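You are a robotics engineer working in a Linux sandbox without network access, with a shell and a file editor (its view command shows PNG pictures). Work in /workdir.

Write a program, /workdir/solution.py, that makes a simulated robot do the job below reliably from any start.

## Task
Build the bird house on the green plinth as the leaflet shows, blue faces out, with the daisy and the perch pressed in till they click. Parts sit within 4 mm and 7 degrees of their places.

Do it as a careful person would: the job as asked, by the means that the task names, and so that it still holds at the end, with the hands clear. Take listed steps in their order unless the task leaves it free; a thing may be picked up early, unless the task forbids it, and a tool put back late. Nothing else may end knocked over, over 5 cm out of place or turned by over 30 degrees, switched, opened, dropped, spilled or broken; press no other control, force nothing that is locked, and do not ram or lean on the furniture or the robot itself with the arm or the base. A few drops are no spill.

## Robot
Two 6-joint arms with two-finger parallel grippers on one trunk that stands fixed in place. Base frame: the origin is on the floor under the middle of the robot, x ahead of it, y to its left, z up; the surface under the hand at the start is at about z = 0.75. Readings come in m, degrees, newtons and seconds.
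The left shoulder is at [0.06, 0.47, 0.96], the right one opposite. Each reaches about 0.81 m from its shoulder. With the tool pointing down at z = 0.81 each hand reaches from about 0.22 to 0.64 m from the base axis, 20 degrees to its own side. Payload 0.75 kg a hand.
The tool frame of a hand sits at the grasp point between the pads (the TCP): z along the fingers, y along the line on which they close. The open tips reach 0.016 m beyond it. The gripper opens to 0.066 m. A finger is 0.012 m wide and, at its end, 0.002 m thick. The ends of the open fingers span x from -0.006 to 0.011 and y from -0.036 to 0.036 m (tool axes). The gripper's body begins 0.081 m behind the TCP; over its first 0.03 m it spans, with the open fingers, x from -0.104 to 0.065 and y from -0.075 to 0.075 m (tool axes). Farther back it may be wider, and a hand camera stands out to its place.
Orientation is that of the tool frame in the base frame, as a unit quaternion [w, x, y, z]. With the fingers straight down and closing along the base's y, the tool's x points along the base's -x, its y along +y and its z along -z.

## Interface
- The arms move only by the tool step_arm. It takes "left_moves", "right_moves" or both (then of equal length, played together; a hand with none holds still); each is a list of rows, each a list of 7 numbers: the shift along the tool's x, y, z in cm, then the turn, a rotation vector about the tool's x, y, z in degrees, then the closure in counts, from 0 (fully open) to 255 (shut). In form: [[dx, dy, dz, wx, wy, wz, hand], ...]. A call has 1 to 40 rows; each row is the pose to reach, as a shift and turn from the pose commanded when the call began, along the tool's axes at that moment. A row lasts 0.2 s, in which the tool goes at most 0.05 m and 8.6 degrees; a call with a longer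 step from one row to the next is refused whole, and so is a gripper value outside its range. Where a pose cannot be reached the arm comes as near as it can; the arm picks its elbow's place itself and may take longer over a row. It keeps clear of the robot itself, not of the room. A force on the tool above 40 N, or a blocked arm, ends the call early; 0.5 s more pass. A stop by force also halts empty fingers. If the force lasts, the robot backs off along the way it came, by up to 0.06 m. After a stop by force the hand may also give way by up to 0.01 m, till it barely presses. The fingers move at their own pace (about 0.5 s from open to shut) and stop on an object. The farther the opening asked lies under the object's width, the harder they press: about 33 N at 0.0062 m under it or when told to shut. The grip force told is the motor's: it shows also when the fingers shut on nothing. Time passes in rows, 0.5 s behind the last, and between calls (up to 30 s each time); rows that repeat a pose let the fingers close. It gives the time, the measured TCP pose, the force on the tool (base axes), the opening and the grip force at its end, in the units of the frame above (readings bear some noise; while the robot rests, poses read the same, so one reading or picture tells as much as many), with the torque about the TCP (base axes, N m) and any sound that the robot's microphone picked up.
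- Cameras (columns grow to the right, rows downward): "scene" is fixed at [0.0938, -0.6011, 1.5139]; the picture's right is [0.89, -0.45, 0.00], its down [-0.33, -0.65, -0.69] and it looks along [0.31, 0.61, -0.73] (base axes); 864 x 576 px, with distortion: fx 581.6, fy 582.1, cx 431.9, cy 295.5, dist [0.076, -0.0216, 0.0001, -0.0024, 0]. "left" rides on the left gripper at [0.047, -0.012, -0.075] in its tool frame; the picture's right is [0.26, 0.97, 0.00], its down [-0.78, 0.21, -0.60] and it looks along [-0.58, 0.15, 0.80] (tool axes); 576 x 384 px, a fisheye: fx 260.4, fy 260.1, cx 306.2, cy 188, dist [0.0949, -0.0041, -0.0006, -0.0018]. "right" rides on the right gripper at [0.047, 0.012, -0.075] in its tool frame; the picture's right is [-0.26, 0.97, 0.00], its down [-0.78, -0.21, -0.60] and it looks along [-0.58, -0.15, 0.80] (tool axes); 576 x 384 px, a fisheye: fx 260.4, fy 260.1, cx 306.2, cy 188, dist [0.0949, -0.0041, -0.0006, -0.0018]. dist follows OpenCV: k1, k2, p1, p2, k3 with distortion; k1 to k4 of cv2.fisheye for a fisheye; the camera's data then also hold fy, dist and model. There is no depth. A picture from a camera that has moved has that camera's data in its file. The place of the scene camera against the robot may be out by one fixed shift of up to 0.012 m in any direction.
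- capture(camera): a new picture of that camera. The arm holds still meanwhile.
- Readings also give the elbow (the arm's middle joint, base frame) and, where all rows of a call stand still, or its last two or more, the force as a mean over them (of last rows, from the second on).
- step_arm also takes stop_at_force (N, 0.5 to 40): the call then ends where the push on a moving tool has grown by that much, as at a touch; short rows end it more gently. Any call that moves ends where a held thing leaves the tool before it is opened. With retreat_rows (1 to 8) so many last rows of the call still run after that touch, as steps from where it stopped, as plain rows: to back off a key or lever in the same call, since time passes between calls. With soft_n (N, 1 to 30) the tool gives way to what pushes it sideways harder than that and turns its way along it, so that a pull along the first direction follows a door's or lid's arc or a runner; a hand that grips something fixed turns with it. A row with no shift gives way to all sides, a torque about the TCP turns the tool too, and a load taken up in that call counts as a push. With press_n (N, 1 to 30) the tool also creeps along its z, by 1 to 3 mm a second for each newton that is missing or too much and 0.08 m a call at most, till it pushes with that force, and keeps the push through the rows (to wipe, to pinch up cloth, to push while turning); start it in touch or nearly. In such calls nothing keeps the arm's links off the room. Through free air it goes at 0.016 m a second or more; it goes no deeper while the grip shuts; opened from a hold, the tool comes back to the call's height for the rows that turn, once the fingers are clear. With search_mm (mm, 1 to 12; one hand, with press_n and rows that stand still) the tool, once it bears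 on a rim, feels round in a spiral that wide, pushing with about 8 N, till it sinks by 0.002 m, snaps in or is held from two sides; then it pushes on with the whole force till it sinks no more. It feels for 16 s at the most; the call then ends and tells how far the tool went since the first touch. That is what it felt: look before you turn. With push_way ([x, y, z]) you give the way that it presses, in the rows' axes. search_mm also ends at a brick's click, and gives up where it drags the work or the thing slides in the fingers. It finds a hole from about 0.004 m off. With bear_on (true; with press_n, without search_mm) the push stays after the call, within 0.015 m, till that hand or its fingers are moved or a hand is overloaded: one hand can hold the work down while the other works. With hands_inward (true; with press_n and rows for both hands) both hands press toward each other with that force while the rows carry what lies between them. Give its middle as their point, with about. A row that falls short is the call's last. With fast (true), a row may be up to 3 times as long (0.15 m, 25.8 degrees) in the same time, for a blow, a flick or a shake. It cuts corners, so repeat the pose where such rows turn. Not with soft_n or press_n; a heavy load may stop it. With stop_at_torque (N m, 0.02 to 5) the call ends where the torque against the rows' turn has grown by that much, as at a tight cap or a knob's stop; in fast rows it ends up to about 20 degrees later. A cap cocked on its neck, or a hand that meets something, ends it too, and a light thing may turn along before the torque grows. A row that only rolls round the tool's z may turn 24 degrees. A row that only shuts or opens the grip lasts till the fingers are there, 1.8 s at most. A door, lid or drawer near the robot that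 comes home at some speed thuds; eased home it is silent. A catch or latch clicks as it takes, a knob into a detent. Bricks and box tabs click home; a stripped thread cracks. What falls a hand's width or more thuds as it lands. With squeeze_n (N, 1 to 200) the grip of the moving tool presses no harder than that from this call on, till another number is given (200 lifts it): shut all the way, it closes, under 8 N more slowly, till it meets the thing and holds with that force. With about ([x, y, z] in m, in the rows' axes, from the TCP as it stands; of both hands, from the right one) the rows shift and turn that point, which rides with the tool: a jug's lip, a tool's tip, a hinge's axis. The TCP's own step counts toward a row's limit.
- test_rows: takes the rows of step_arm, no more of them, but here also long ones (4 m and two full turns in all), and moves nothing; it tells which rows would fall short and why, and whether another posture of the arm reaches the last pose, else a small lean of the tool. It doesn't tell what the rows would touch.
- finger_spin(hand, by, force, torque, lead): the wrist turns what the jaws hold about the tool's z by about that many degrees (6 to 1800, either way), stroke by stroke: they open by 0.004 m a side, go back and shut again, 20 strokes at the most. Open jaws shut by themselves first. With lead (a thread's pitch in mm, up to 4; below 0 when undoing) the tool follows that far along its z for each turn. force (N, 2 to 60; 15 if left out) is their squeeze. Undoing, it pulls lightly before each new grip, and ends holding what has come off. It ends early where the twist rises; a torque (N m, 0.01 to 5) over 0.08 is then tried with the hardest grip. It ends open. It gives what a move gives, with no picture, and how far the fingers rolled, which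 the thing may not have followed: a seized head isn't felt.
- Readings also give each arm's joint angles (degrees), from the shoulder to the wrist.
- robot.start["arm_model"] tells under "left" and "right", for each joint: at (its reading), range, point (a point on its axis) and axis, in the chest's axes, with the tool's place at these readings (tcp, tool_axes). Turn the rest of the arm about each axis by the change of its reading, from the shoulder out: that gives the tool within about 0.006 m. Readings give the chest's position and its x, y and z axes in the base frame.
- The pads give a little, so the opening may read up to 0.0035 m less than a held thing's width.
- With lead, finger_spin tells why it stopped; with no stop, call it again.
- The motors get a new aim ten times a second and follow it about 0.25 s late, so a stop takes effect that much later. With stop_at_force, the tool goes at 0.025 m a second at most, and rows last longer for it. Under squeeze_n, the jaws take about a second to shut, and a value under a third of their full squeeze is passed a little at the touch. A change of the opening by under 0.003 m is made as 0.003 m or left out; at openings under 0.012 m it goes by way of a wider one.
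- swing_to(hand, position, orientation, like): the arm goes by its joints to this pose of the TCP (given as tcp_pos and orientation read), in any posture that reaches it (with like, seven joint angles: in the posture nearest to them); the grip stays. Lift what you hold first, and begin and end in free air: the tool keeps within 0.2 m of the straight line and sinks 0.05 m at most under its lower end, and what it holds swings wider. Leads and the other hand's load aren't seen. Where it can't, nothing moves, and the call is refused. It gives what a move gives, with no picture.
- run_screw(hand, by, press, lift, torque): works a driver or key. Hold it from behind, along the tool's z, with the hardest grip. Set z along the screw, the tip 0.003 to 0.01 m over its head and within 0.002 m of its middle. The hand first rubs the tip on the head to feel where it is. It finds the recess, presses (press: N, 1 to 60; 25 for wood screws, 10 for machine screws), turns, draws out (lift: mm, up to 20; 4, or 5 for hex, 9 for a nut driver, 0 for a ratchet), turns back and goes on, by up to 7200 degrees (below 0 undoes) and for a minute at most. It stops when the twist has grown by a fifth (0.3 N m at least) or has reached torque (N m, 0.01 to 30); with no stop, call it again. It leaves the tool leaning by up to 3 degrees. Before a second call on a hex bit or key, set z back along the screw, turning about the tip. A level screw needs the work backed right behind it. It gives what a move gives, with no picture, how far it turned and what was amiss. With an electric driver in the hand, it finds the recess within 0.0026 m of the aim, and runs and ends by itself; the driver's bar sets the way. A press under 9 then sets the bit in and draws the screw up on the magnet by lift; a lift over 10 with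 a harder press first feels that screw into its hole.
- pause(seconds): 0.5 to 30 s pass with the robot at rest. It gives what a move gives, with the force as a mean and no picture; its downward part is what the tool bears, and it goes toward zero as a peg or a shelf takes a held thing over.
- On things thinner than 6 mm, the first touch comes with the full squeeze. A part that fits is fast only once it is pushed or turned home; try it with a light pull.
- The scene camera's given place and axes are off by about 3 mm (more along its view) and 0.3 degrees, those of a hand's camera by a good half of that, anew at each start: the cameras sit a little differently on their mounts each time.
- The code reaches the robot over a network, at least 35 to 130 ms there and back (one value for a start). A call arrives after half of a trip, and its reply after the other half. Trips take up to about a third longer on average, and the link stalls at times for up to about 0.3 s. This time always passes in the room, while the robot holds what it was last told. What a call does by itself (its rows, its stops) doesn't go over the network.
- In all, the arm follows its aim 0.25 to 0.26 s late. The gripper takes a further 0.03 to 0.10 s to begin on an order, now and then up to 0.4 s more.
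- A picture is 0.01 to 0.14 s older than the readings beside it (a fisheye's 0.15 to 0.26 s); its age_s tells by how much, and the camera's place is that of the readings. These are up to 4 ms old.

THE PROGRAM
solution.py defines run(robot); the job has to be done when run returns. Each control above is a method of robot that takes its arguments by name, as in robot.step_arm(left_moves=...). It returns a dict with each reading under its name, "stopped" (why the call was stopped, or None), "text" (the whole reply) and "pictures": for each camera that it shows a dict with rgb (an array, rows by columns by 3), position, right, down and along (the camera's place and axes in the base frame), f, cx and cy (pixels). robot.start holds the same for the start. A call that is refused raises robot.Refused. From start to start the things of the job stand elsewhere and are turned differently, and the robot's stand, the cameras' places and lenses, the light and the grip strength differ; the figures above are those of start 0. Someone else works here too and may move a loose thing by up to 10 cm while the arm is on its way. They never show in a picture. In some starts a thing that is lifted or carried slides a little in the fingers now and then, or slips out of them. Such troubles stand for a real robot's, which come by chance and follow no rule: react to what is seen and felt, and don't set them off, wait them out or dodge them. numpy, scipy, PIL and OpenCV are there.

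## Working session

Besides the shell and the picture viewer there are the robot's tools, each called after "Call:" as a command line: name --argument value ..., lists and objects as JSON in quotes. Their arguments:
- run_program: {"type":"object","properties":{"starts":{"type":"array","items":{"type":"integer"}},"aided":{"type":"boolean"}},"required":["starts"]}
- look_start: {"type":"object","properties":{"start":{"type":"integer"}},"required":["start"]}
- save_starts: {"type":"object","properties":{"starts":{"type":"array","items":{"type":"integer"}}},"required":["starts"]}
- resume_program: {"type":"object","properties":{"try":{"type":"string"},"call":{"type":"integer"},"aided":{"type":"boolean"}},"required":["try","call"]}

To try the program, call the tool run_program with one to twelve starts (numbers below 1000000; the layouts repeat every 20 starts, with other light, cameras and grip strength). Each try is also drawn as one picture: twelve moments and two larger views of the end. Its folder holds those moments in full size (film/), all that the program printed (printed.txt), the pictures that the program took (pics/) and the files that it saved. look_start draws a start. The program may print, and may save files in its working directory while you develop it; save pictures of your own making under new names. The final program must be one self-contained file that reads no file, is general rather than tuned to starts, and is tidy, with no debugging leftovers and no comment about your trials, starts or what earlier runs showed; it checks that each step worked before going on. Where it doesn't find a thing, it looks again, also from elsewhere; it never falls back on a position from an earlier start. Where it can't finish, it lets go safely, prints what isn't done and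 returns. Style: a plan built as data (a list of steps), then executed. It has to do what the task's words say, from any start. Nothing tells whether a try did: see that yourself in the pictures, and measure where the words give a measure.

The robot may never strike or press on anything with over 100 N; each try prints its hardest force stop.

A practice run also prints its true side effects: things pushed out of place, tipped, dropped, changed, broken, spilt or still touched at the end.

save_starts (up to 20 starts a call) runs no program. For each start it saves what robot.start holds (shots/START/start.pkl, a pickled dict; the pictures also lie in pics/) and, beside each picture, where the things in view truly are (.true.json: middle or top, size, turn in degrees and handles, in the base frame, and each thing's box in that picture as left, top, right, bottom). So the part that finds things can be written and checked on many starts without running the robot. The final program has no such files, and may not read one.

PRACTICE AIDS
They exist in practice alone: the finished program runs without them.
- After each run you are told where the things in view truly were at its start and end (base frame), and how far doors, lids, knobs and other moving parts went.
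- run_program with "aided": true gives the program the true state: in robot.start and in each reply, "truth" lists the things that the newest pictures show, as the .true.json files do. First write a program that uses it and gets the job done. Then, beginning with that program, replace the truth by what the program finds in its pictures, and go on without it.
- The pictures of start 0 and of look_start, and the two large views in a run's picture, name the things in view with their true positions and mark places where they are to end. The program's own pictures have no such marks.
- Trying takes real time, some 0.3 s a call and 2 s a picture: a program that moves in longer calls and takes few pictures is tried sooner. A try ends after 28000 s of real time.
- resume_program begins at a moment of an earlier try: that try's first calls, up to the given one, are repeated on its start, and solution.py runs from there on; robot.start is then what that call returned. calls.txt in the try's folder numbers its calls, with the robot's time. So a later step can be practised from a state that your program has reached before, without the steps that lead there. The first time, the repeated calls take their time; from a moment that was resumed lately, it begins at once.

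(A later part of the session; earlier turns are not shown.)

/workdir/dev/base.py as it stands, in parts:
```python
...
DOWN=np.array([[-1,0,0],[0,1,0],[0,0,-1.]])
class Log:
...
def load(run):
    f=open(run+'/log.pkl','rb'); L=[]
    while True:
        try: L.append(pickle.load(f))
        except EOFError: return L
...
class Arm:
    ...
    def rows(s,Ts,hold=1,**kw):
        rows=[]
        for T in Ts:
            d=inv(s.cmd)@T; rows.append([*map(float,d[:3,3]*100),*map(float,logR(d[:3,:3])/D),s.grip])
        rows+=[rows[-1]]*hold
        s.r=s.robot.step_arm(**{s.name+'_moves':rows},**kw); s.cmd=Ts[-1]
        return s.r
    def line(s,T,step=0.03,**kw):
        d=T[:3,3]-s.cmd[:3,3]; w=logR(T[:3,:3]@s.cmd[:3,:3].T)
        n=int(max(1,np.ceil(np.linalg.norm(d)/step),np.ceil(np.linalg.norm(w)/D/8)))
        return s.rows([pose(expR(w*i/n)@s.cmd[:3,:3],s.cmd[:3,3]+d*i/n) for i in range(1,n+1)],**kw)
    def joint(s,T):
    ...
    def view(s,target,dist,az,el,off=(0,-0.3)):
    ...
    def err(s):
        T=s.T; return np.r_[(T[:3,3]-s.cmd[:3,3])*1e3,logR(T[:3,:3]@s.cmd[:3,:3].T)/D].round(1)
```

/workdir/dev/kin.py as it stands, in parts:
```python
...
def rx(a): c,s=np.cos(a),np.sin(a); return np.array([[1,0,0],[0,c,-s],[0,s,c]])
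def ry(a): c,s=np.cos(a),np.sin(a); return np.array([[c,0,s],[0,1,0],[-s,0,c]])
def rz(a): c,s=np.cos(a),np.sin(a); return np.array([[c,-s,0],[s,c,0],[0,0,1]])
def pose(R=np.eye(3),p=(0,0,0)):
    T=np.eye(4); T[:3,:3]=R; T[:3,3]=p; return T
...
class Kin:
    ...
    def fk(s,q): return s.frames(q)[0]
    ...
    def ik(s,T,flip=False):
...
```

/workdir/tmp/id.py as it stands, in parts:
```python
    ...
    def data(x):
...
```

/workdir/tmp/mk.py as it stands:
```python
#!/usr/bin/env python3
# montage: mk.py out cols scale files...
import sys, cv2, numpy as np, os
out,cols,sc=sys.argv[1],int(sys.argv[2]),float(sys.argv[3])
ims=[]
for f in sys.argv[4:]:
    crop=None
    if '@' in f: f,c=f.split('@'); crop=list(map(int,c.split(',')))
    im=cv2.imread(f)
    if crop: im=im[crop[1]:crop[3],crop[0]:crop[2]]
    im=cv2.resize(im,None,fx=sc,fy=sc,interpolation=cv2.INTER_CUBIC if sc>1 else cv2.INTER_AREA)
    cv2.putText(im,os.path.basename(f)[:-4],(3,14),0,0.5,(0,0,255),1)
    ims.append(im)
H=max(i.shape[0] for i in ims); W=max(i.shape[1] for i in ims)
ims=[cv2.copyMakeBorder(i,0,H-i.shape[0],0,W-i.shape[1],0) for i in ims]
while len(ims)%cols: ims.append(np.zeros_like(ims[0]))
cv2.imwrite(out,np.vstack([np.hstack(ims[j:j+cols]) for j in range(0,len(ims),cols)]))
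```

View /workdir/start0/pics/000_scene.png

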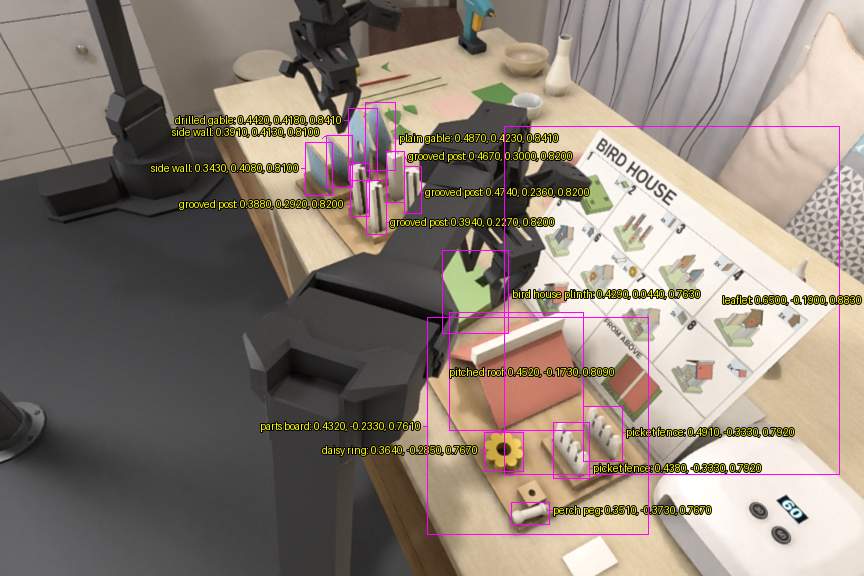

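```bash
cd /workdir; ls runs/006_start0/pics/*.png | xargs -n1 basename | tr '\n' ' '; ls tmp pics | head -120; cat runs/006_start0/printed.txt | head -60
```

```text
000_left.png 000_right.png 000_scene.png 002_left.png 004_left.png 007_left.png 009_left.png 011_left.png 014_left.png 017_right.png 020_right.png 022_right.png 024_right.png 027_right.png 029_right.png 041_left.png 043_left.png 049_right.png 051_right.png 052_left.png 053_scene.png 071_left.png 073_left.png 079_right.png 081_right.png 082_left.png 083_scene.png 102_right.png 104_right.png 110_left.png 112_left.png 113_right.png 114_scene.png 130_right.png 133_right.png 138_left.png 140_left.png 141_right.png 142_scene.png 158_right.png 160_right.png 165_left.png 167_left.png 168_right.png 169_scene.png pics:

tmp:
V.pkl
V1.pkl
a.jpg
a.png
b.jpg
ba0.py
ba1.py
c.jpg
err.py
id.py
lay.py
m0.jpg
m1.jpg
m2.jpg
m3.jpg
mk.py
mont.py
o00.jpg
o01.jpg
o02.jpg
o03.jpg
o04.jpg
o05.jpg
o06.jpg
o07.jpg
o08.jpg
o09.jpg
o10.jpg
o11.jpg
o12.jpg
o13.jpg
o14.jpg
o15.jpg
o16.jpg
o17.jpg
o18.jpg
o19.jpg
o20.jpg
o21.jpg
o22.jpg
o23.jpg
o24.jpg
o25.jpg
o26.jpg
o27.jpg
o28.jpg
o29.jpg
o30.jpg
o31.jpg
o32.jpg
r2.py
rect.py
sw.npy
sw.py
t1.py
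width 0.0659 0.1
width 0.05 0.0
width 0.035 0.1
width 0.019 0.1
width 0.0101 0.1
width 0.0 25.0
width 0.0659 0.1
width 0.0659 0.0
width 0.05 0.0
width 0.035 0.1
width 0.019 0.0
width 0.0101 0.0
width 0.0 25.5
width 0.0659 0.0
width 0.0209 33.1
None [-1.1 -2.8 -2.6 -1.1  0.4  0.1]
None [ 15.8 -12.7 -10.9  -0.    3.6  -5.5]
put stopped in row 9 (left hand): the force on the tool changed by as much as was asked; the commanded pose now lies on the row's line, as far along as the tool got [ 0.9  0.2 16.2  0.1 -0.4  0.2]
width 0.0659 0.1
width 0.0047 32.8
None [-4.3 -3.4 -5.7 -1.3  0.8  0.5]
None [-3.2 -2.8 -4.5 -1.   0.3  0.4]
put None [ 1.2  0.1 20.7 -0.4 -0.6  0.4]
width 0.0348 0.0
width 0.0509 32.9
None [ 0.2  1.7 14.3  1.  -0.3  0.3]
None [-0.2  2.9 13.6  0.8 -0.5  0.4]
put None [ 0.5 -1.4  3.1 -0.2  0.5  0.3]
width 0.0659 0.1
width 0.0047 33.1
None [-0.4  2.8  9.9  1.3 -0.4  0.2]
None [ -5.9   2.5  -1.3   0.1   1.3 -15.8]
put stopped in row 9 (right hand): the force on the tool changed by as much as was asked; the commanded pose now lies on the row's line, as far along as the tool got [ 2.1  0.2 10.2  0.   0.1  0.5]
width 0.0348 0.0
width 0.0133 32.6
None [-275.5 -260.   -30.1  -21.6  -38.5  -60.5]
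None [-249.5 -202.6 -104.7   -7.4  -34.4  -76.3]
put None [ 6.5 -0.6 18.   0.4 -0.8  0.1]
width 0.0503 0.1
```

```bash
cd /workdir; P=runs/006_start0/pics; python tmp/mk.py tmp/a.jpg 3 1.0 $P/002_left.png $P/007_left.png $P/014_left.png $P/041_left.png $P/043_left.png $P/052_left.png $P/049_right.png $P/051_right.png $P/073_left.png; python tmp/mk.py tmp/b.jpg 3 1.0 $P/079_right.png $P/082_left.png $P/104_right.png $P/110_left.png $P/112_left.png $P/133_right.png $P/138_left.png $P/160_right.png $P/168_right.png
```

```text
(no output)
```

View /workdir/tmp/a.jpg

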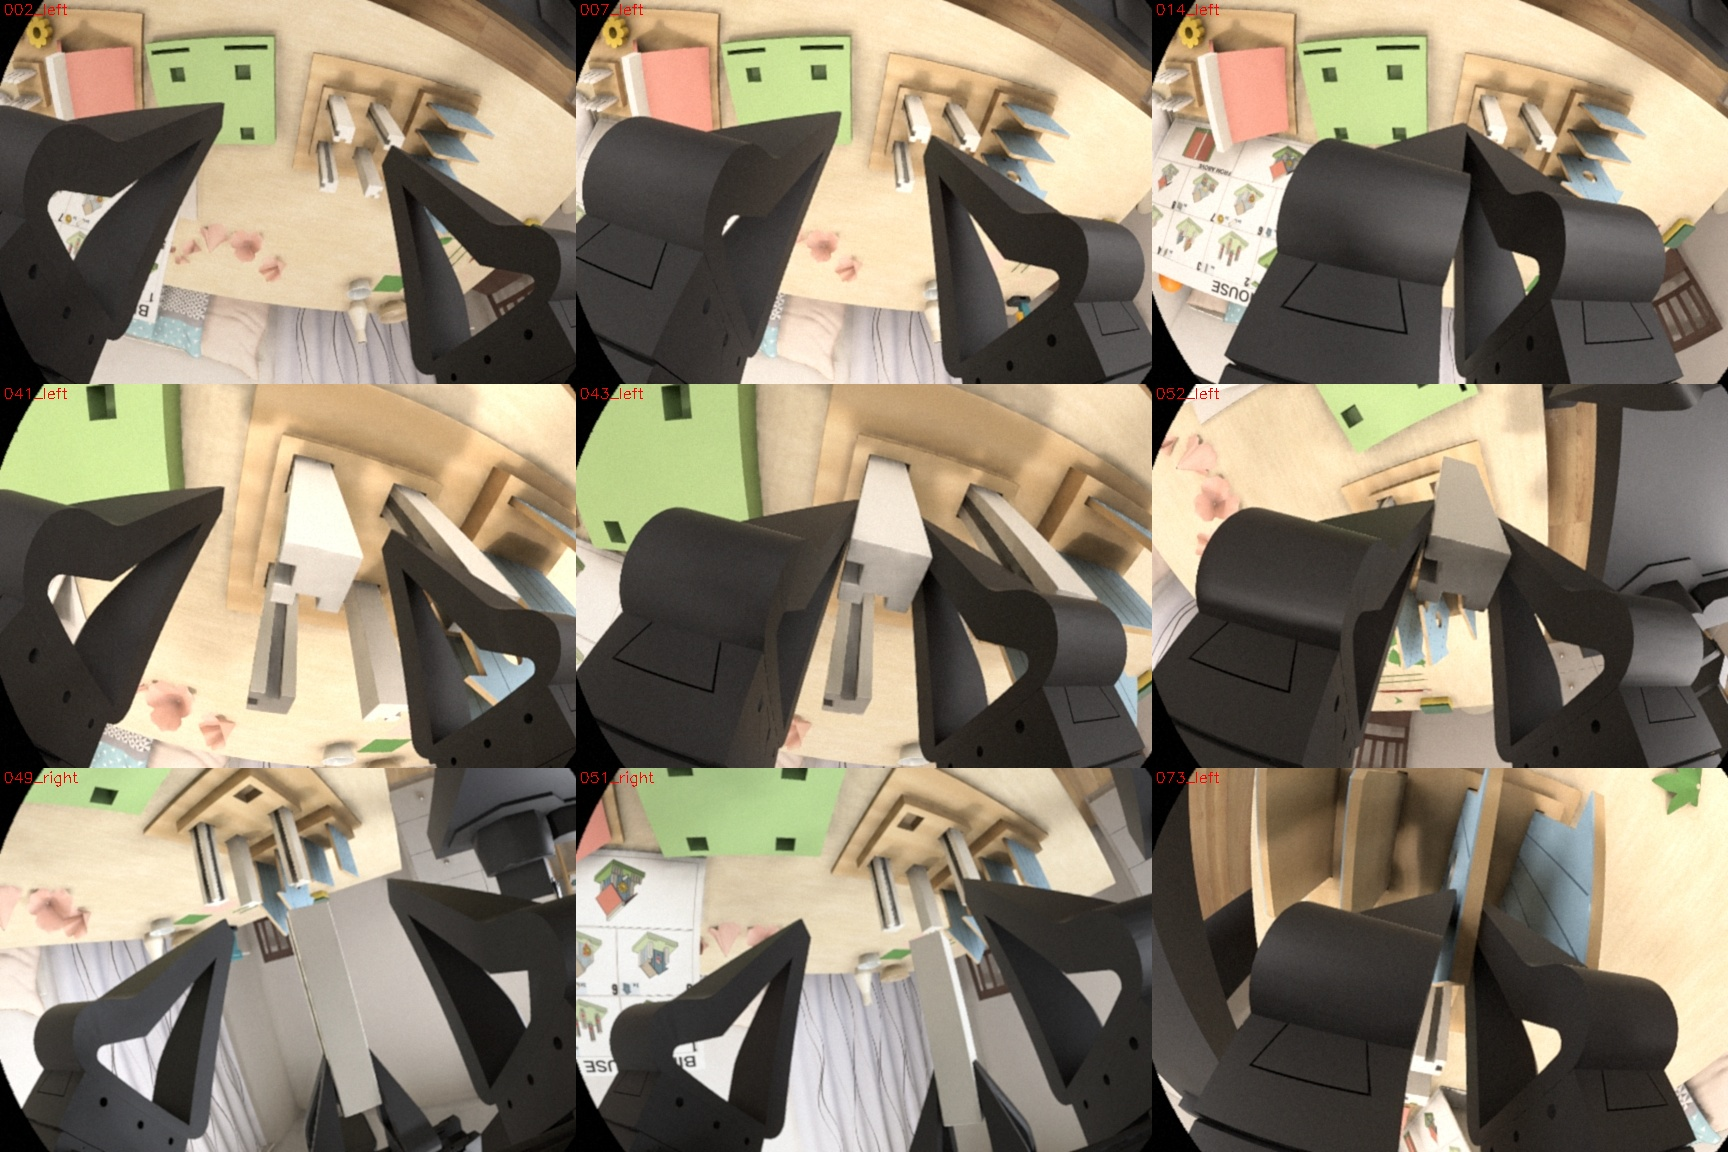

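View /workdir/tmp/b.jpg

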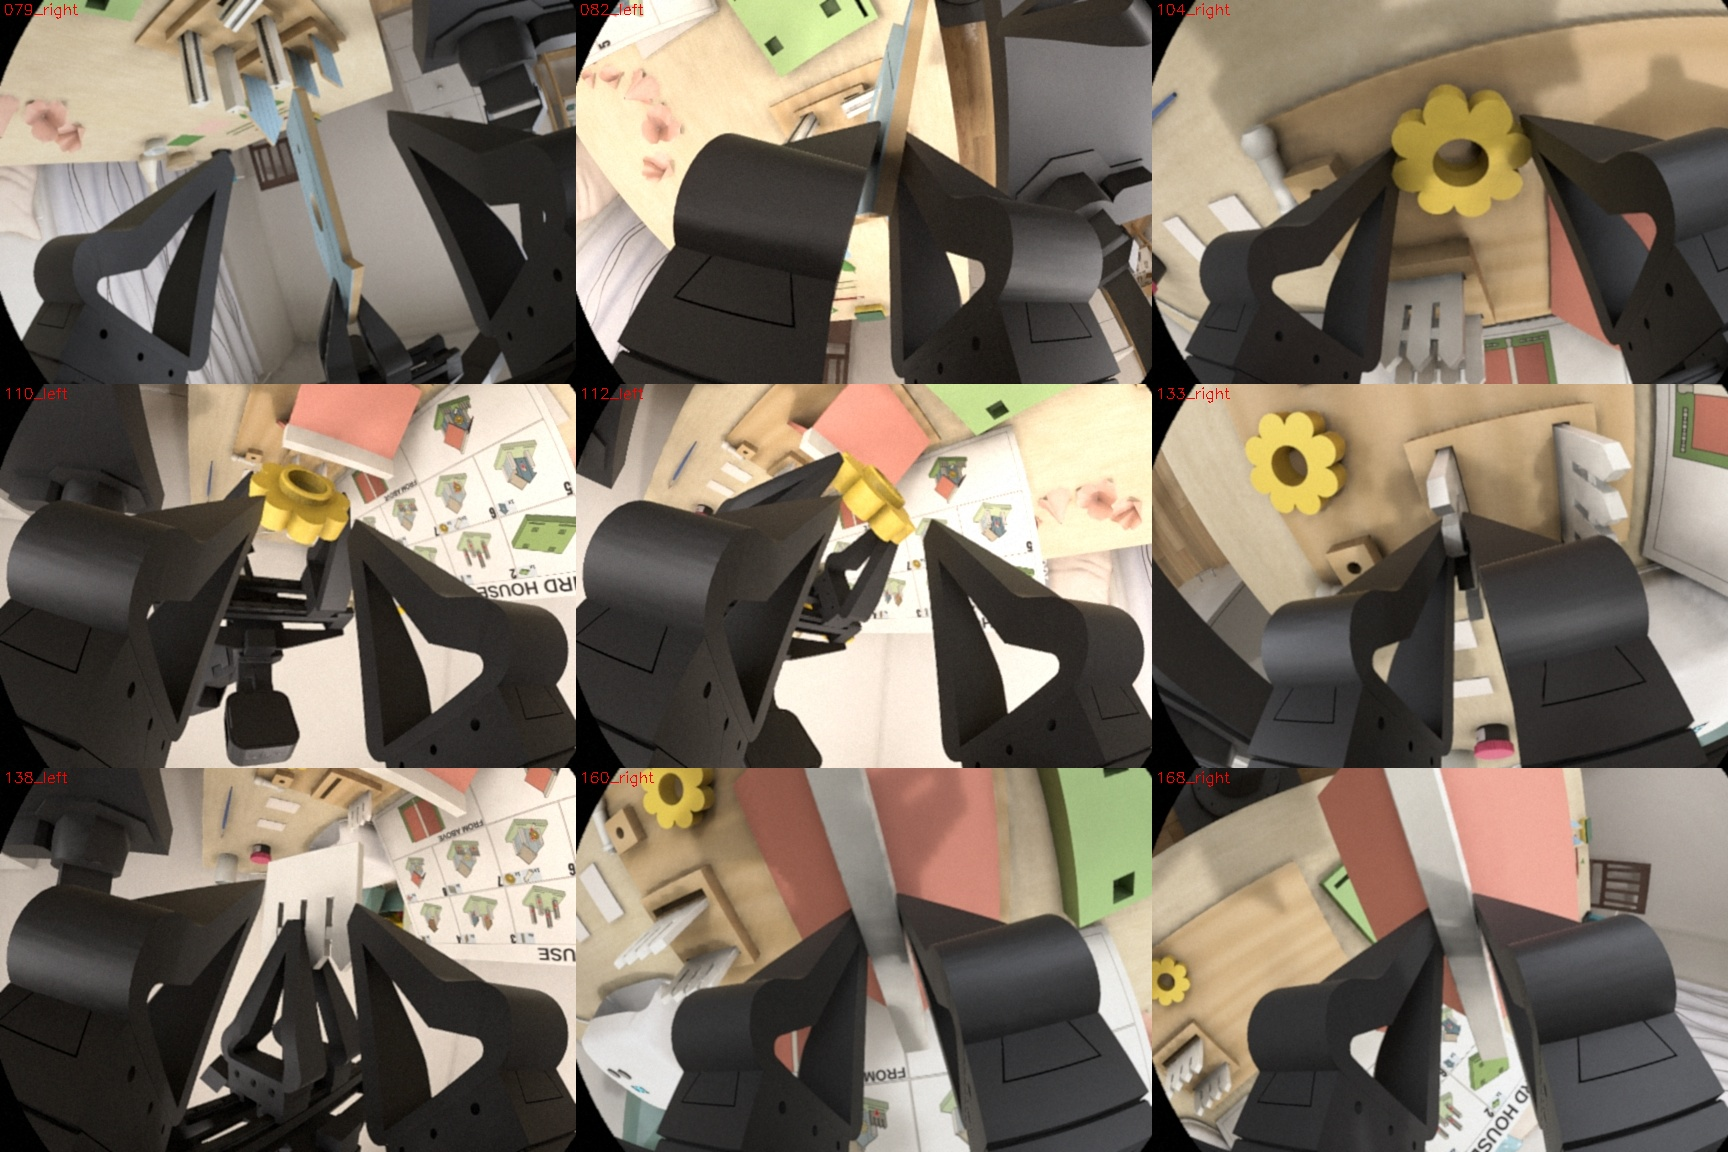

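```bash
cd /workdir; python - <<'E'
import sys; sys.path.insert(0,'dev')
from base import *
L=load('runs/006_start0')
for i in (1,2,56):
    n,kw,r=L[i]; print(n,{k:(v if k!='pictures' else {c:{a:b for a,b in p.items() if a!='rgb'} for c,p in v.items()}) for k,v in r.items() if k not in('truth',)}); print()
print(L[0][2].keys()); print(L[0][2]['arm_model']['left'])
E
```

```text
step_arm {'stopped': None, 'text': "clock: 1.6\nleft_tcp_pos: [0.3149, 0.1607, 1.0788]\nleft_orientation: [-0.005, 0.002, 1.0, 0.007]\nleft_ft_force: [-0.2, -0.2, -0.2]\nleft_mean force: [0.19, -0.15, 0.09]\nleft_ft_torque: [-0.01, -0.02, -0.04]\nleft_width: 0.0659\nleft_grip_force: 0.1\nleft_joint angles: [50.5, 9.0, 0.0, 74.9, 0.0, 97.0, 50.3]\nleft_elbow: [0.127, 0.3879, 1.247]\nright_tcp_pos: [0.3762, -0.1795, 1.0123]\nright_orientation: [-0.005, -0.002, 1.0, -0.005]\nright_ft_force: [-0.5, -0.6, 0.2]\nright_mean force: [-0.03, -0.2, -0.29]\nright_ft_torque: [0.11, 0.0, 0.0]\nright_width: 0.0659\nright_grip_force: 0.1\nright_joint angles: [42.6, 14.7, 0.0, 79.7, 0.0, 86.5, 42.3]\nright_elbow: [0.158, -0.3799, 1.235]\nleft joints allow a turn about the tool's z of: [220.0, -120.0]\nchest position: [-0.0, -0.0, 0.9599]\nchest axes: [[1.0, 0.0, 0.0], [0.0, 1.0, 0.0], [0.0, 0.0, 1.0]]", 'clock': 1.6, 'left_tcp_pos': [0.3149, 0.1607, 1.0788], 'left_orientation': [-0.005, 0.002, 1.0, 0.007], 'left_ft_force': [-0.2, -0.2, -0.2], 'left_mean force': [0.19, -0.15, 0.09], 'left_ft_torque': [-0.01, -0.02, -0.04], 'left_width': 0.0659, 'left_grip_force': 0.1, 'left_joint angles': [50.5, 9.0, 0.0, 74.9, 0.0, 97.0, 50.3], 'left_elbow': [0.127, 0.3879, 1.247], 'right_tcp_pos': [0.3762, -0.1795, 1.0123], 'right_orientation': [-0.005, -0.002, 1.0, -0.005], 'right_ft_force': [-0.5, -0.6, 0.2], 'right_mean force':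 [-0.03, -0.2, -0.29], 'right_ft_torque': [0.11, 0.0, 0.0], 'right_width': 0.0659, 'right_grip_force': 0.1, 'right_joint angles': [42.6, 14.7, 0.0, 79.7, 0.0, 86.5, 42.3], 'right_elbow': [0.158, -0.3799, 1.235], "left joints allow a turn about the tool's z of": [220.0, -120.0], 'chest position': [-0.0, -0.0, 0.9599], 'chest axes': [[1.0, 0.0, 0.0], [0.0, 1.0, 0.0], [0.0, 0.0, 1.0]], 'pictures': {}}

capture {'stopped': None, 'text': 'taken', 'taken': '', 'pictures': {'left': {'position': array([0.2685, 0.1473, 1.1541]), 'right': array([-0.2529,  0.9673,  0.0158]), 'down': array([0.7817, 0.1947, 0.5924]), 'along': array([ 0.57  ,  0.1621, -0.8055]), 'f': 260.4, 'cx': 306.2, 'cy': 188.0, 'fy': 260.1, 'dist': array([ 0.0949, -0.0041, -0.0006, -0.0018]), 'model': 'fisheye', 'age_s': 0.216}}}

step_arm {'stopped': None, 'text': "clock: 73.3\nleft_tcp_pos: [0.4442, 0.4198, 0.9185]\nleft_orientation: [-0.005, 0.667, 0.743, -0.048]\nleft_ft_force: [2.1, -0.3, 2.2]\nleft_ft_torque: [0.03, 0.17, -0.05]\nleft_width: 0.035\nleft_grip_force: 0.0\nleft_joint angles: [5.4, 13.1, 0.0, 100.8, 4.3, 70.0, -80.2]\nleft_elbow: [0.1848, 0.458, 1.239]\nright_tcp_pos: [0.3313, -0.3013, 1.0497]\nright_orientation: [-0.006, -0.003, 1.0, -0.003]\nright_ft_force: [0.3, -0.1, -0.1]\nright_ft_torque: [-0.06, 0.04, 0.01]\nright_width: 0.0659\nright_grip_force: 0.1\nright_joint angles: [31.8, -7.0, 0.0, 100.0, 0.2, 87.9, 31.5]\nright_elbow: [0.079, -0.4581, 1.2651]\nleft joints allow a turn about the tool's z of: [90.0, -250.0]\nchest position: [-0.0, -0.0, 0.9599]\nchest axes: [[1.0, 0.0, 0.0], [0.0, 1.0, 0.0], [0.0, 0.0, 1.0]]", 'clock': 73.3, 'left_tcp_pos': [0.4442, 0.4198, 0.9185], 'left_orientation': [-0.005, 0.667, 0.743, -0.048], 'left_ft_force': [2.1, -0.3, 2.2], 'left_ft_torque': [0.03, 0.17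, -0.05], 'left_width': 0.035, 'left_grip_force': 0.0, 'left_joint angles': [5.4, 13.1, 0.0, 100.8, 4.3, 70.0, -80.2], 'left_elbow': [0.1848, 0.458, 1.239], 'right_tcp_pos': [0.3313, -0.3013, 1.0497], 'right_orientation': [-0.006, -0.003, 1.0, -0.003], 'right_ft_force': [0.3, -0.1, -0.1], 'right_ft_torque': [-0.06, 0.04, 0.01], 'right_width': 0.0659, 'right_grip_force': 0.1, 'right_joint angles': [31.8, -7.0, 0.0, 100.0, 0.2, 87.9, 31.5], 'right_elbow': [0.079, -0.4581, 1.2651], "left joints allow a turn about the tool's z of": [90.0, -250.0], 'chest position': [-0.0, -0.0, 0.9599], 'chest axes': [[1.0, 0.0, 0.0], [0.0, 1.0, 0.0], [0.0, 0.0, 1.0]], 'pictures': {}}

dict_keys(['stopped', 'text', 'clock', 'left_tcp_pos', 'left_orientation', 'left_ft_force', 'left_ft_torque', 'left_width', 'left_grip_force', 'left_joint angles', 'left_elbow', 'right_tcp_pos', 'right_orientation', 'right_ft_force', 'right_ft_torque', 'right_width', 'right_grip_force', 'right_joint angles', 'right_elbow', 'chest position', 'chest axes', 'truth', 'pictures', 'arm_model'])
{'at': [50.52, 9.02, 0.0, 74.95, 0.01, 97.03, 50.28], 'range': [[-175.0, 175.0], [-104.0, 70.0], [0.0, 0.0], [2.0, 178.0], [-175.0, 175.0], [-105.0, 126.0], [-175.0, 175.0]], 'point': [[0.06, 0.47, -0.048], [0.06, 0.47, 0.0], [0.06, 0.47, 0.0], [0.1273, 0.3883, 0.287], [0.2537, 0.2348, 0.308], [0.317, 0.158, 0.3185], [0.3158, 0.1594, 0.2138]], 'axis': [[0.0, 0.0, -1.0], [0.7719, 0.6358, 0.0], [0.0, 0.0, 0.0], [0.7719, 0.6358, 0.0], [-0.6322, 0.7676, -0.1052], [0.7719, 0.6357, -0.0002], [0.0111, -0.0133, 0.9999]], 'slides': [False, False, False, False, False, False, False], 'tcp': [0.3148, 0.1607, 0.1188], 'tool_axes': [[-0.9999, 0.0033, 0.0104], [0.0035, 0.9999, 0.0132], [-0.0104, 0.0133, -0.9999]]}
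```

```bash
cd /workdir; cat > solution.py <<'E'
import sys; sys.path.insert(0,'/workdir/dev')
from base import *
H=np.array([.15,.9,.4,.15,.15,.15])*D
def run(robot):
    robot=Log(robot); a=Arm(robot,'left'); k=a.k; rng=np.random.default_rng(0); out=[]
    def qq(): return k.ik(a.T)
    for T in (pose(rz(-45*D)@ry(-30*D)@DOWN,[0.42,0.1,0.98]),pose(rz(20*D)@DOWN,[0.38,0.3,0.98])):
        a.joint(T); q0=k.ik(T)
        for mode,amps,rep in (('none',[],1),('a',[2,-2,1.6,-1.6,1.3,-1.3,1,-1,.7,-.7],1),('b',[2,-1.7,1.4,-1.2,1,-.8],2),('c',[3,-3,2.5,-2.5,2,-2,1.5,-1.5,1,-1],1),('d',[1.5,-1.3,1.1,-.9],3)):
            E=[]
            for i in range(6):
                q1=q0+rng.choice([-1,1],6)*1.5*D
                Ts=[k.fk(q1)]*3+[k.fk(q0)]*2+[k.fk(q0+H*x) for x in amps for _ in range(rep)]+[k.fk(q0)]
                a.rows(Ts,hold=2); e=np.r_[(a.T[:3,3]-T[:3,3])*1e3,(qq()-q0)/D]; E.append(e)
            E=np.array(E); print(mode,'mean',E.mean(0).round(2),'sd',E.std(0).round(2))
E
```

```text
(no output)
```

Call:
run_program --starts '[0]' --aided true

```text
start 0: the program crashed; ended at 68 s after 20 calls; force stops 0; side effects: none; picture: runs/007_start0/film.png
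truly, at the start (base frame, m): bird house plinth middle [0.429, 0.044, 0.763], turned -77.0 degrees; grooved post middle [0.388, 0.292, 0.82], turned -84.0 degrees; grooved post middle [0.467, 0.3, 0.82], turned 6.0 degrees; grooved post middle [0.394, 0.227, 0.82], turned -84.0 degrees; grooved post middle [0.474, 0.236, 0.82], turned -174.0 degrees; side wall middle [0.343, 0.408, 0.81], turned -84.0 degrees; side wall middle [0.391, 0.413, 0.81], turned -84.0 degrees; drilled gable middle [0.442, 0.418, 0.841], turned -84.0 degrees; plain gable middle [0.487, 0.423, 0.841], turned -84.0 degrees; picket fence middle [0.438, -0.333, 0.792], turned -90.0 degrees; picket fence middle [0.491, -0.333, 0.792], turned -90.0 degrees; pitched roof middle [0.452, -0.173, 0.809], turned -90.0 degrees; daisy ring middle [0.364, -0.285, 0.767], turned -90.0 degrees; perch peg middle [0.351, -0.373, 0.767], turned 79.0 degrees; parts board middle [0.432, -0.233, 0.761], turned -90.0 degrees; leaflet middle [0.65, -0.19, 0.883], turned -90.0 degrees
truly, at the end (base frame, m): bird house plinth middle [0.429, 0.044, 0.763], turned -77.0 degrees; grooved post middle [0.388, 0.292, 0.82], turned -84.0 degrees; grooved post middle [0.467, 0.3, 0.82], turned 6.0 degrees; grooved post middle [0.394, 0.227, 0.82], turned -84.0 degrees; grooved post middle [0.474, 0.236, 0.82], turned -174.0 degrees; side wall middle [0.343, 0.408, 0.81], turned -84.0 degrees; side wall middle [0.391, 0.413, 0.81], turned -84.0 degrees; drilled gable middle [0.442, 0.418, 0.841], turned -84.0 degrees; plain gable middle [0.487, 0.423, 0.841], turned -84.0 degrees; picket fence middle [0.438, -0.333, 0.792], turned -90.0 degrees; picket fence middle [0.491, -0.333, 0.792], turned -90.0 degrees;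 pitched roof middle [0.452, -0.173, 0.809], turned -90.0 degrees; daisy ring middle [0.364, -0.285, 0.767], turned -90.0 degrees; perch peg middle [0.351, -0.373, 0.767], turned 79.0 degrees; parts board middle [0.432, -0.233, 0.761], turned -90.0 degrees; leaflet middle [0.65, -0.19, 0.883], turned -90.0 degrees
none mean [-3.67  0.65 -7.82  0.23  0.74 -0.14  0.06  1.25  0.11] sd [2.5  0.57 7.14 0.24 0.55 0.45 0.32 0.27 0.36]
a mean [-1.52  1.37 -4.42  0.03  0.51 -0.34 -0.04  1.22 -0.11] sd [0.68 0.55 1.63 0.1  0.08 0.21 0.07 0.23 0.17]
b mean [-1.2   2.62 -4.88 -0.13  0.41 -0.1   0.11  1.08 -0.41] sd [0.74 0.95 1.69 0.1  0.09 0.29 0.2  0.3  0.23]
Traceback (most recent call last):
  File "solution.py", line 14, in run
    a.rows(Ts,hold=2); e=np.r_[(a.T[:3,3]-T[:3,3])*1e3,(qq()-q0)/D]; E.append(e)
    ~~~~~~^^^^^^^^^^^
  File "/workdir/dev/base.py", line 33, in rows
    s.r=s.robot.step_arm(**{s.name+'_moves':rows},**kw); s.cmd=Ts[-1]
        ~~~~~~~~~~~~~~~~^^^^^^^^^^^^^^^^^^^^^^^^^^^^^^^
  File "/workdir/dev/base.py", line 10, in f
    r=getattr(s.robot,n)(**kw); pickle.dump((n,kw,r),s.f); s.f.flush(); return r
Refused: row 7 steps farther than a row can; nothing moved
```

```bash
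cd /workdir; cat > solution.py <<'E'
import sys; sys.path.insert(0,'/workdir/dev')
from base import *
H=np.array([.3,.8,.5,.35,.35,.35])*D
def run(robot):
    robot=Log(robot); a=Arm(robot,'left'); k=a.k; rng=np.random.default_rng(0); out=[]
    def qq(): return k.ik(a.T)
    T=pose(rz(-45*D)@ry(-30*D)@DOWN,[0.42,0.1,0.98])
    a.joint(T); q0=k.ik(T)
    for s in (1,-1):
        a.rows([k.fk(q0+s*2*D*np.array([1,1,-1,1,1,1]))]*4+[T],hold=1); print(s,'t',a.r['clock'],((qq()-q0)/D).round(2),a.r['left_ft_force'],a.r['left_ft_torque'])
        for t in (0.5,1,2,4,8,16,30):
            a.r=robot.pause(seconds=t); print(s,'t',a.r['clock'],((qq()-q0)/D).round(2),a.r['left_ft_force'],a.r['left_ft_torque'])
    for mode,amps,rep in (('none',[],1),('a',[2,-2,1.7,-1.7,1.4,-1.4,1.1,-1.1,.8,-.8,.5,-.5],1),('b',[2,-1.7,1.4,-1.2,1,-.8,.6,-.4],2),('c',[1.4*(-.94)**i for i in range(16)],2),('d',[1.5,-1.3,1.1,-.9,.7,-.5],3)):
        E=[]
        for i in range(6):
            q1=q0+rng.choice([-1,1],6)*1.5*D
            Ts=[k.fk(q1)]*3+[k.fk(q0)]+[k.fk(q0+H*x*[1,1,-1,1,1,1]) for x in amps for _ in range(rep)]+[k.fk(q0)]
            a.rows(Ts,hold=2); e=np.r_[(a.T[:3,3]-T[:3,3])*1e3,(qq()-q0)/D]; E.append(e)
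        E=np.array(E); print(mode,'mean',E.mean(0).round(2),'sd',E.std(0).round(2))
E
```

```text
(no output)
```

Call:
run_program --starts '[0]' --aided true

```text
start 0: the program ran to its end; ended at 291 s after 47 calls; force stops 0; side effects: none; picture: runs/008_start0/film.png
truly, at the start (base frame, m): bird house plinth middle [0.429, 0.044, 0.763], turned -77.0 degrees; grooved post middle [0.388, 0.292, 0.82], turned -84.0 degrees; grooved post middle [0.467, 0.3, 0.82], turned 6.0 degrees; grooved post middle [0.394, 0.227, 0.82], turned -84.0 degrees; grooved post middle [0.474, 0.236, 0.82], turned -174.0 degrees; side wall middle [0.343, 0.408, 0.81], turned -84.0 degrees; side wall middle [0.391, 0.413, 0.81], turned -84.0 degrees; drilled gable middle [0.442, 0.418, 0.841], turned -84.0 degrees; plain gable middle [0.487, 0.423, 0.841], turned -84.0 degrees; picket fence middle [0.438, -0.333, 0.792], turned -90.0 degrees; picket fence middle [0.491, -0.333, 0.792], turned -90.0 degrees; pitched roof middle [0.452, -0.173, 0.809], turned -90.0 degrees; daisy ring middle [0.364, -0.285, 0.767], turned -90.0 degrees; perch peg middle [0.351, -0.373, 0.767], turned 79.0 degrees; parts board middle [0.432, -0.233, 0.761], turned -90.0 degrees; leaflet middle [0.65, -0.19, 0.883], turned -90.0 degrees
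truly, at the end (base frame, m): bird house plinth middle [0.429, 0.044, 0.763], turned -77.0 degrees; grooved post middle [0.388, 0.292, 0.82], turned -84.0 degrees; grooved post middle [0.467, 0.3, 0.82], turned 6.0 degrees; grooved post middle [0.394, 0.227, 0.82], turned -84.0 degrees; grooved post middle [0.474, 0.236, 0.82], turned -174.0 degrees; side wall middle [0.343, 0.408, 0.81], turned -84.0 degrees; side wall middle [0.391, 0.413, 0.81], turned -84.0 degrees; drilled gable middle [0.442, 0.418, 0.841], turned -84.0 degrees; plain gable middle [0.487, 0.423, 0.841], turned -84.0 degrees; picket fence middle [0.438, -0.333, 0.792], turned -90.0 degrees; picket fence middle [0.491, -0.333, 0.792], turned -90.0 degrees; pitched roof middle [0.452, -0.173, 0.809], turned -90.0 degrees; daisy ring middle [0.364, -0.285, 0.767], turned -90.0 degrees; perch peg middle [0.351, -0.373, 0.767], turned 79.0 degrees; parts board middle [0.432, -0.233, 0.761], turned -90.0 degrees; leaflet middle [0.65, -0.19, 0.883], turned -90.0 degrees
1 t 4.0 [ 0.39  1.03 -0.41 -0.37  1.36  0.74] [6.6, -5.7, 0.4] [0.1, 0.16, 0.01]
1 t 5.1 [ 0.37  0.98 -0.38 -0.31  1.36  0.54] [6.1, -5.9, -0.4] [0.05, 0.11, 0.04]
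1 t 6.7 [ 0.37  0.95 -0.35 -0.31  1.37  0.54] [4.7, -5.1, 0.0] [0.0, 0.11, 0.04]
1 t 9.2 [ 0.36  0.9  -0.32 -0.3   1.38  0.53] [4.8, -5.5, -1.0] [0.03, 0.07, 0.03]
1 t 13.8 [ 0.4   0.7  -0.09 -0.39  1.25  0.62] [3.5, -3.2, -1.2] [0.06, 0.07, 0.04]
1 t 22.4 [ 0.4   0.57 -0.02 -0.45  1.22  0.65] [2.1, -2.8, -0.4] [-0.01, 0.07, 0.0]
1 t 39.0 [ 0.38  0.38 -0.05 -0.5   1.34  0.65] [2.1, -1.9, -0.1] [0.01, 0.01, 0.01]
1 t 69.6 [ 0.41  0.19 -0.02 -0.53  1.21  0.76] [1.0, -0.7, 0.4] [0.01, 0.0, 0.0]
-1 t 71.4 [ 0.16 -0.5   0.29 -0.19  1.23 -0.31] [-5.6, 6.1, -2.0] [-0.11, -0.14, -0.05]
-1 t 72.5 [ 0.17 -0.45  0.23 -0.23  1.23 -0.16] [-5.0, 5.6, -1.4] [-0.09, -0.1, -0.01]
-1 t 74.0 [ 0.19 -0.41  0.13 -0.24  1.29 -0.14] [-4.0, 4.5, -1.2] [-0.08, -0.14, -0.03]
-1 t 76.6 [ 0.11 -0.39  0.05 -0.01  1.32 -0.46] [-3.6, 4.0, -1.3] [-0.07, -0.1, -0.02]
-1 t 81.2 [ 0.16 -0.38  0.02 -0.14  1.23 -0.22] [-2.6, 2.3, -0.3] [-0.07, -0.09, 0.0]
-1 t 89.8 [ 0.19 -0.28 -0.19 -0.16  1.33 -0.19] [-1.6, 1.5, 0.0] [-0.04, -0.08, -0.04]
-1 t 106.4 [ 0.18 -0.14 -0.35 -0.05  1.47 -0.36] [-0.1, 0.7, 0.9] [-0.02, -0.01, -0.02]
-1 t 136.9 [ 0.25 -0.05 -0.37 -0.22  1.53 -0.09] [-0.2, 0.5, 0.1] [0.0, 0.01, 0.0]
none mean [-2.95  1.12 -7.35  0.11  0.76 -0.27  0.17  1.39 -0.2 ] sd [2.1  1.35 7.84 0.2  0.77 0.44 0.19 0.25 0.28]
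a mean [-1.52  1.63 -5.22 -0.    0.54 -0.22  0.01  1.12 -0.19] sd [0.92 0.44 1.29 0.07 0.11 0.13 0.07 0.14 0.11]
b mean [-1.77  1.13 -5.5   0.03  0.64 -0.36  0.1   1.27 -0.25] sd [0.69 0.95 0.56 0.01 0.19 0.25 0.28 0.15 0.18]
c mean [-1.25  1.93 -5.38 -0.06  0.56 -0.24  0.05  1.16 -0.23] sd [0.45 0.76 0.7  0.07 0.1  0.21 0.19 0.13 0.18]
d mean [-1.42  0.95 -5.8   0.02  0.64 -0.25  0.1   0.98 -0.19] sd [0.66 0.87 0.91 0.08 0.2  0.27 0.09 0.16 0.24]
```

```bash
cd /workdir; python tmp/mk.py tmp/a.jpg 4 0.75 $(for i in 1 2 3 4 5 6 7 8 9 10 11 13 14 16 17 19; do echo shots/$i/pics/000_right.png; done)
```

```text
(no output)
```

View /workdir/tmp/a.jpg

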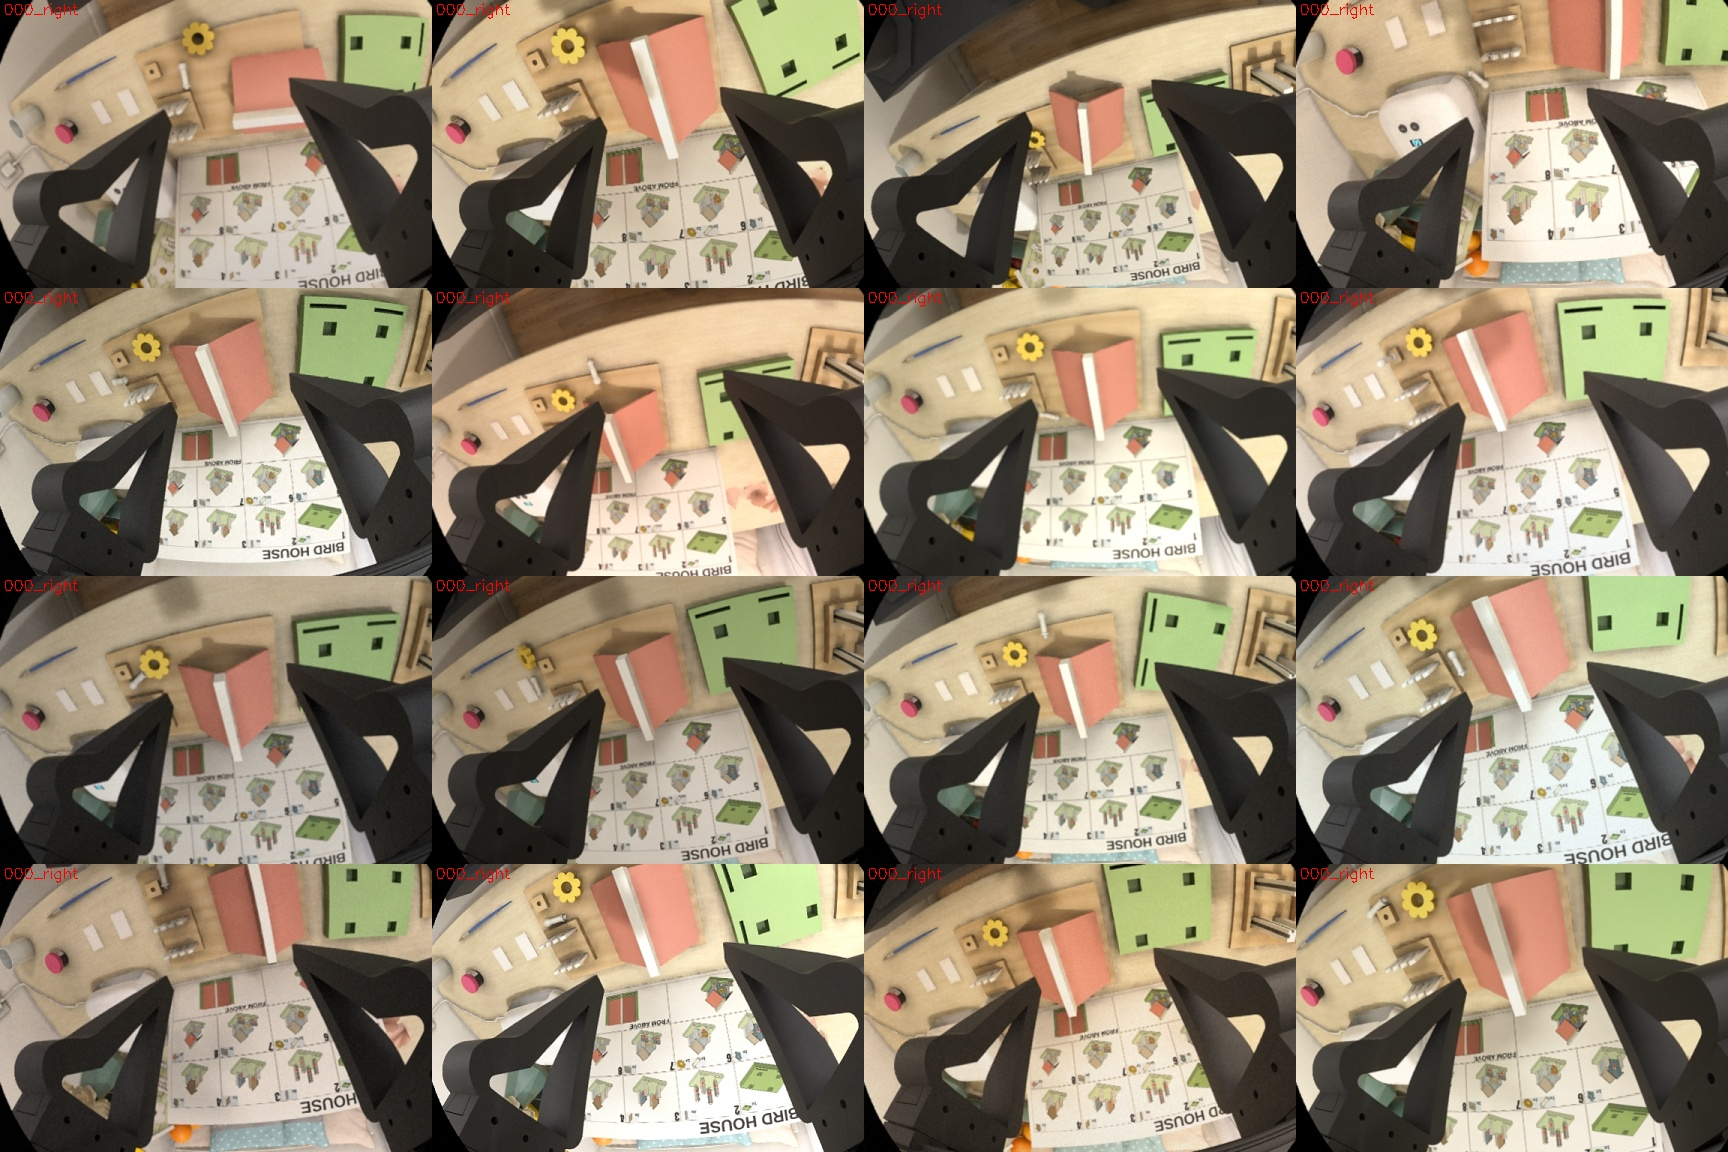

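```bash
cd /workdir; cat > solution.py <<'E'
import sys; sys.path.insert(0,'/workdir/dev')
from base import *
DQ={'left':np.array([1.62,-0.3,0.3,-3.08,-1.25,2.58])*D,'right':np.array([-0.3,0.45,-0.76,-0.1,1.5,2.7])*D}
def rd(a,T): return a.k.fk(a.k.ik(T)-DQ[a.name])
def go(a,T,line=True,n=2):
    Tr=rd(a,T); (a.line if line else a.joint)(Tr)
    for i in range(n):
        c=a.cmd.copy(); c[:3,3]+=Tr[:3,3]-a.T[:3,3]; a.line(c)
def grip(a,g):
    a.grip=g; a.rows([a.cmd],hold=4); print('width',a.r[a.name+'_width'],a.r[a.name+'_grip_force'])
def up(T,h): return pose(p=[0,0,h])@T
def run(robot):
    robot=Log(robot); V,B,par=pickle.load(open('/workdir/tmp/V1.pkl','rb'))
    L=Arm(robot,'left'); R=Arm(robot,'right'); PL=B[0][1]
    # C: pictures of the left gripper
    for yaw in (0,90,180,-60):
        T=pose(rz(yaw*D)@DOWN,[0.36,0.10,0.93]); go(L,T,False,0)
        for g in (0,255):
            grip(L,g); robot.capture(camera='left')
            for az,el,d in ((260,5,0.2),(230,30,0.22)) if g==0 else ((260,5,0.2),):
                W=R.view(T[:3,3]+[0,0,0.05],d,az,el,(0,-0.15))
                if W is None: print('no view'); continue
                go(R,W,False,0); robot.capture(camera='right'); print(yaw,g,az,R.err())
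        R.joint(pose(DOWN,[0.33,-0.25,1.05]))
    # B: stiffness
    grip(L,255); data=[]
    for T in (pose(DOWN,[0.28,0.13,0.775]),pose(rx(-45*D)@rz(-90*D)@DOWN,[0.28,0.03,0.775])):
        go(L,up(T,0.1),False,0); go(L,T); c=L.cmd.copy()
        for d in [(0,0,-z) for z in (5,10,15,20,25,30,35,40)]+[(10,0,-40),(20,0,-40),(0,0,-40),(-20,0,-40),(0,20,-40),(0,-20,-40),(0,0,-40),(0,0,-30),(0,0,-20),(0,0,-10),(0,0,0),(0,0,10)]:
            L.line(pose(p=np.array(d)*1e-3)@c,step=0.01,hold=3); r=L.r
            print(d,r['stopped'],(L.T[:3,3]*1e3).round(1),L.err(),r['left_mean force'],r['left_ft_torque'])
            data.append((L.k.ik(L.cmd),L.k.ik(L.T),r['left_mean force'],r['left_ft_torque']))
            if r['stopped']: break
        L.line(up(c,0.1))
    pickle.dump(data,open('stiff.pkl','wb'))
    # A: turn the plinth
    G=pose(rz(90*D)@DOWN,[-0.078,-0.035,0.030]); L.grip=85
    go(L,up(PL@G,0.1),False,0); go(L,up(PL@G,0.02)); robot.capture(camera='left'); go(L,PL@G); robot.capture(camera='left'); grip(L,255)
    off=L.k.ik(L.cmd)-L.k.ik(PL@G)
    for j in range(4):
        Ts=[L.k.fk(L.k.ik(pose(p=[-0.07*i/20,0,0])@PL@pose(rz(i*3*D))@G)+off) for i in range(5*j+1,5*j+6)]
        L.rows(Ts,hold=2); print(L.r['stopped'],L.err(),L.r['left_mean force'],L.r['left_ft_torque'],L.r['left_width'])
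    robot.capture(camera='left'); grip(L,85); L.line(up(L.cmd,0.1))
E
```

```text
(no output)
```

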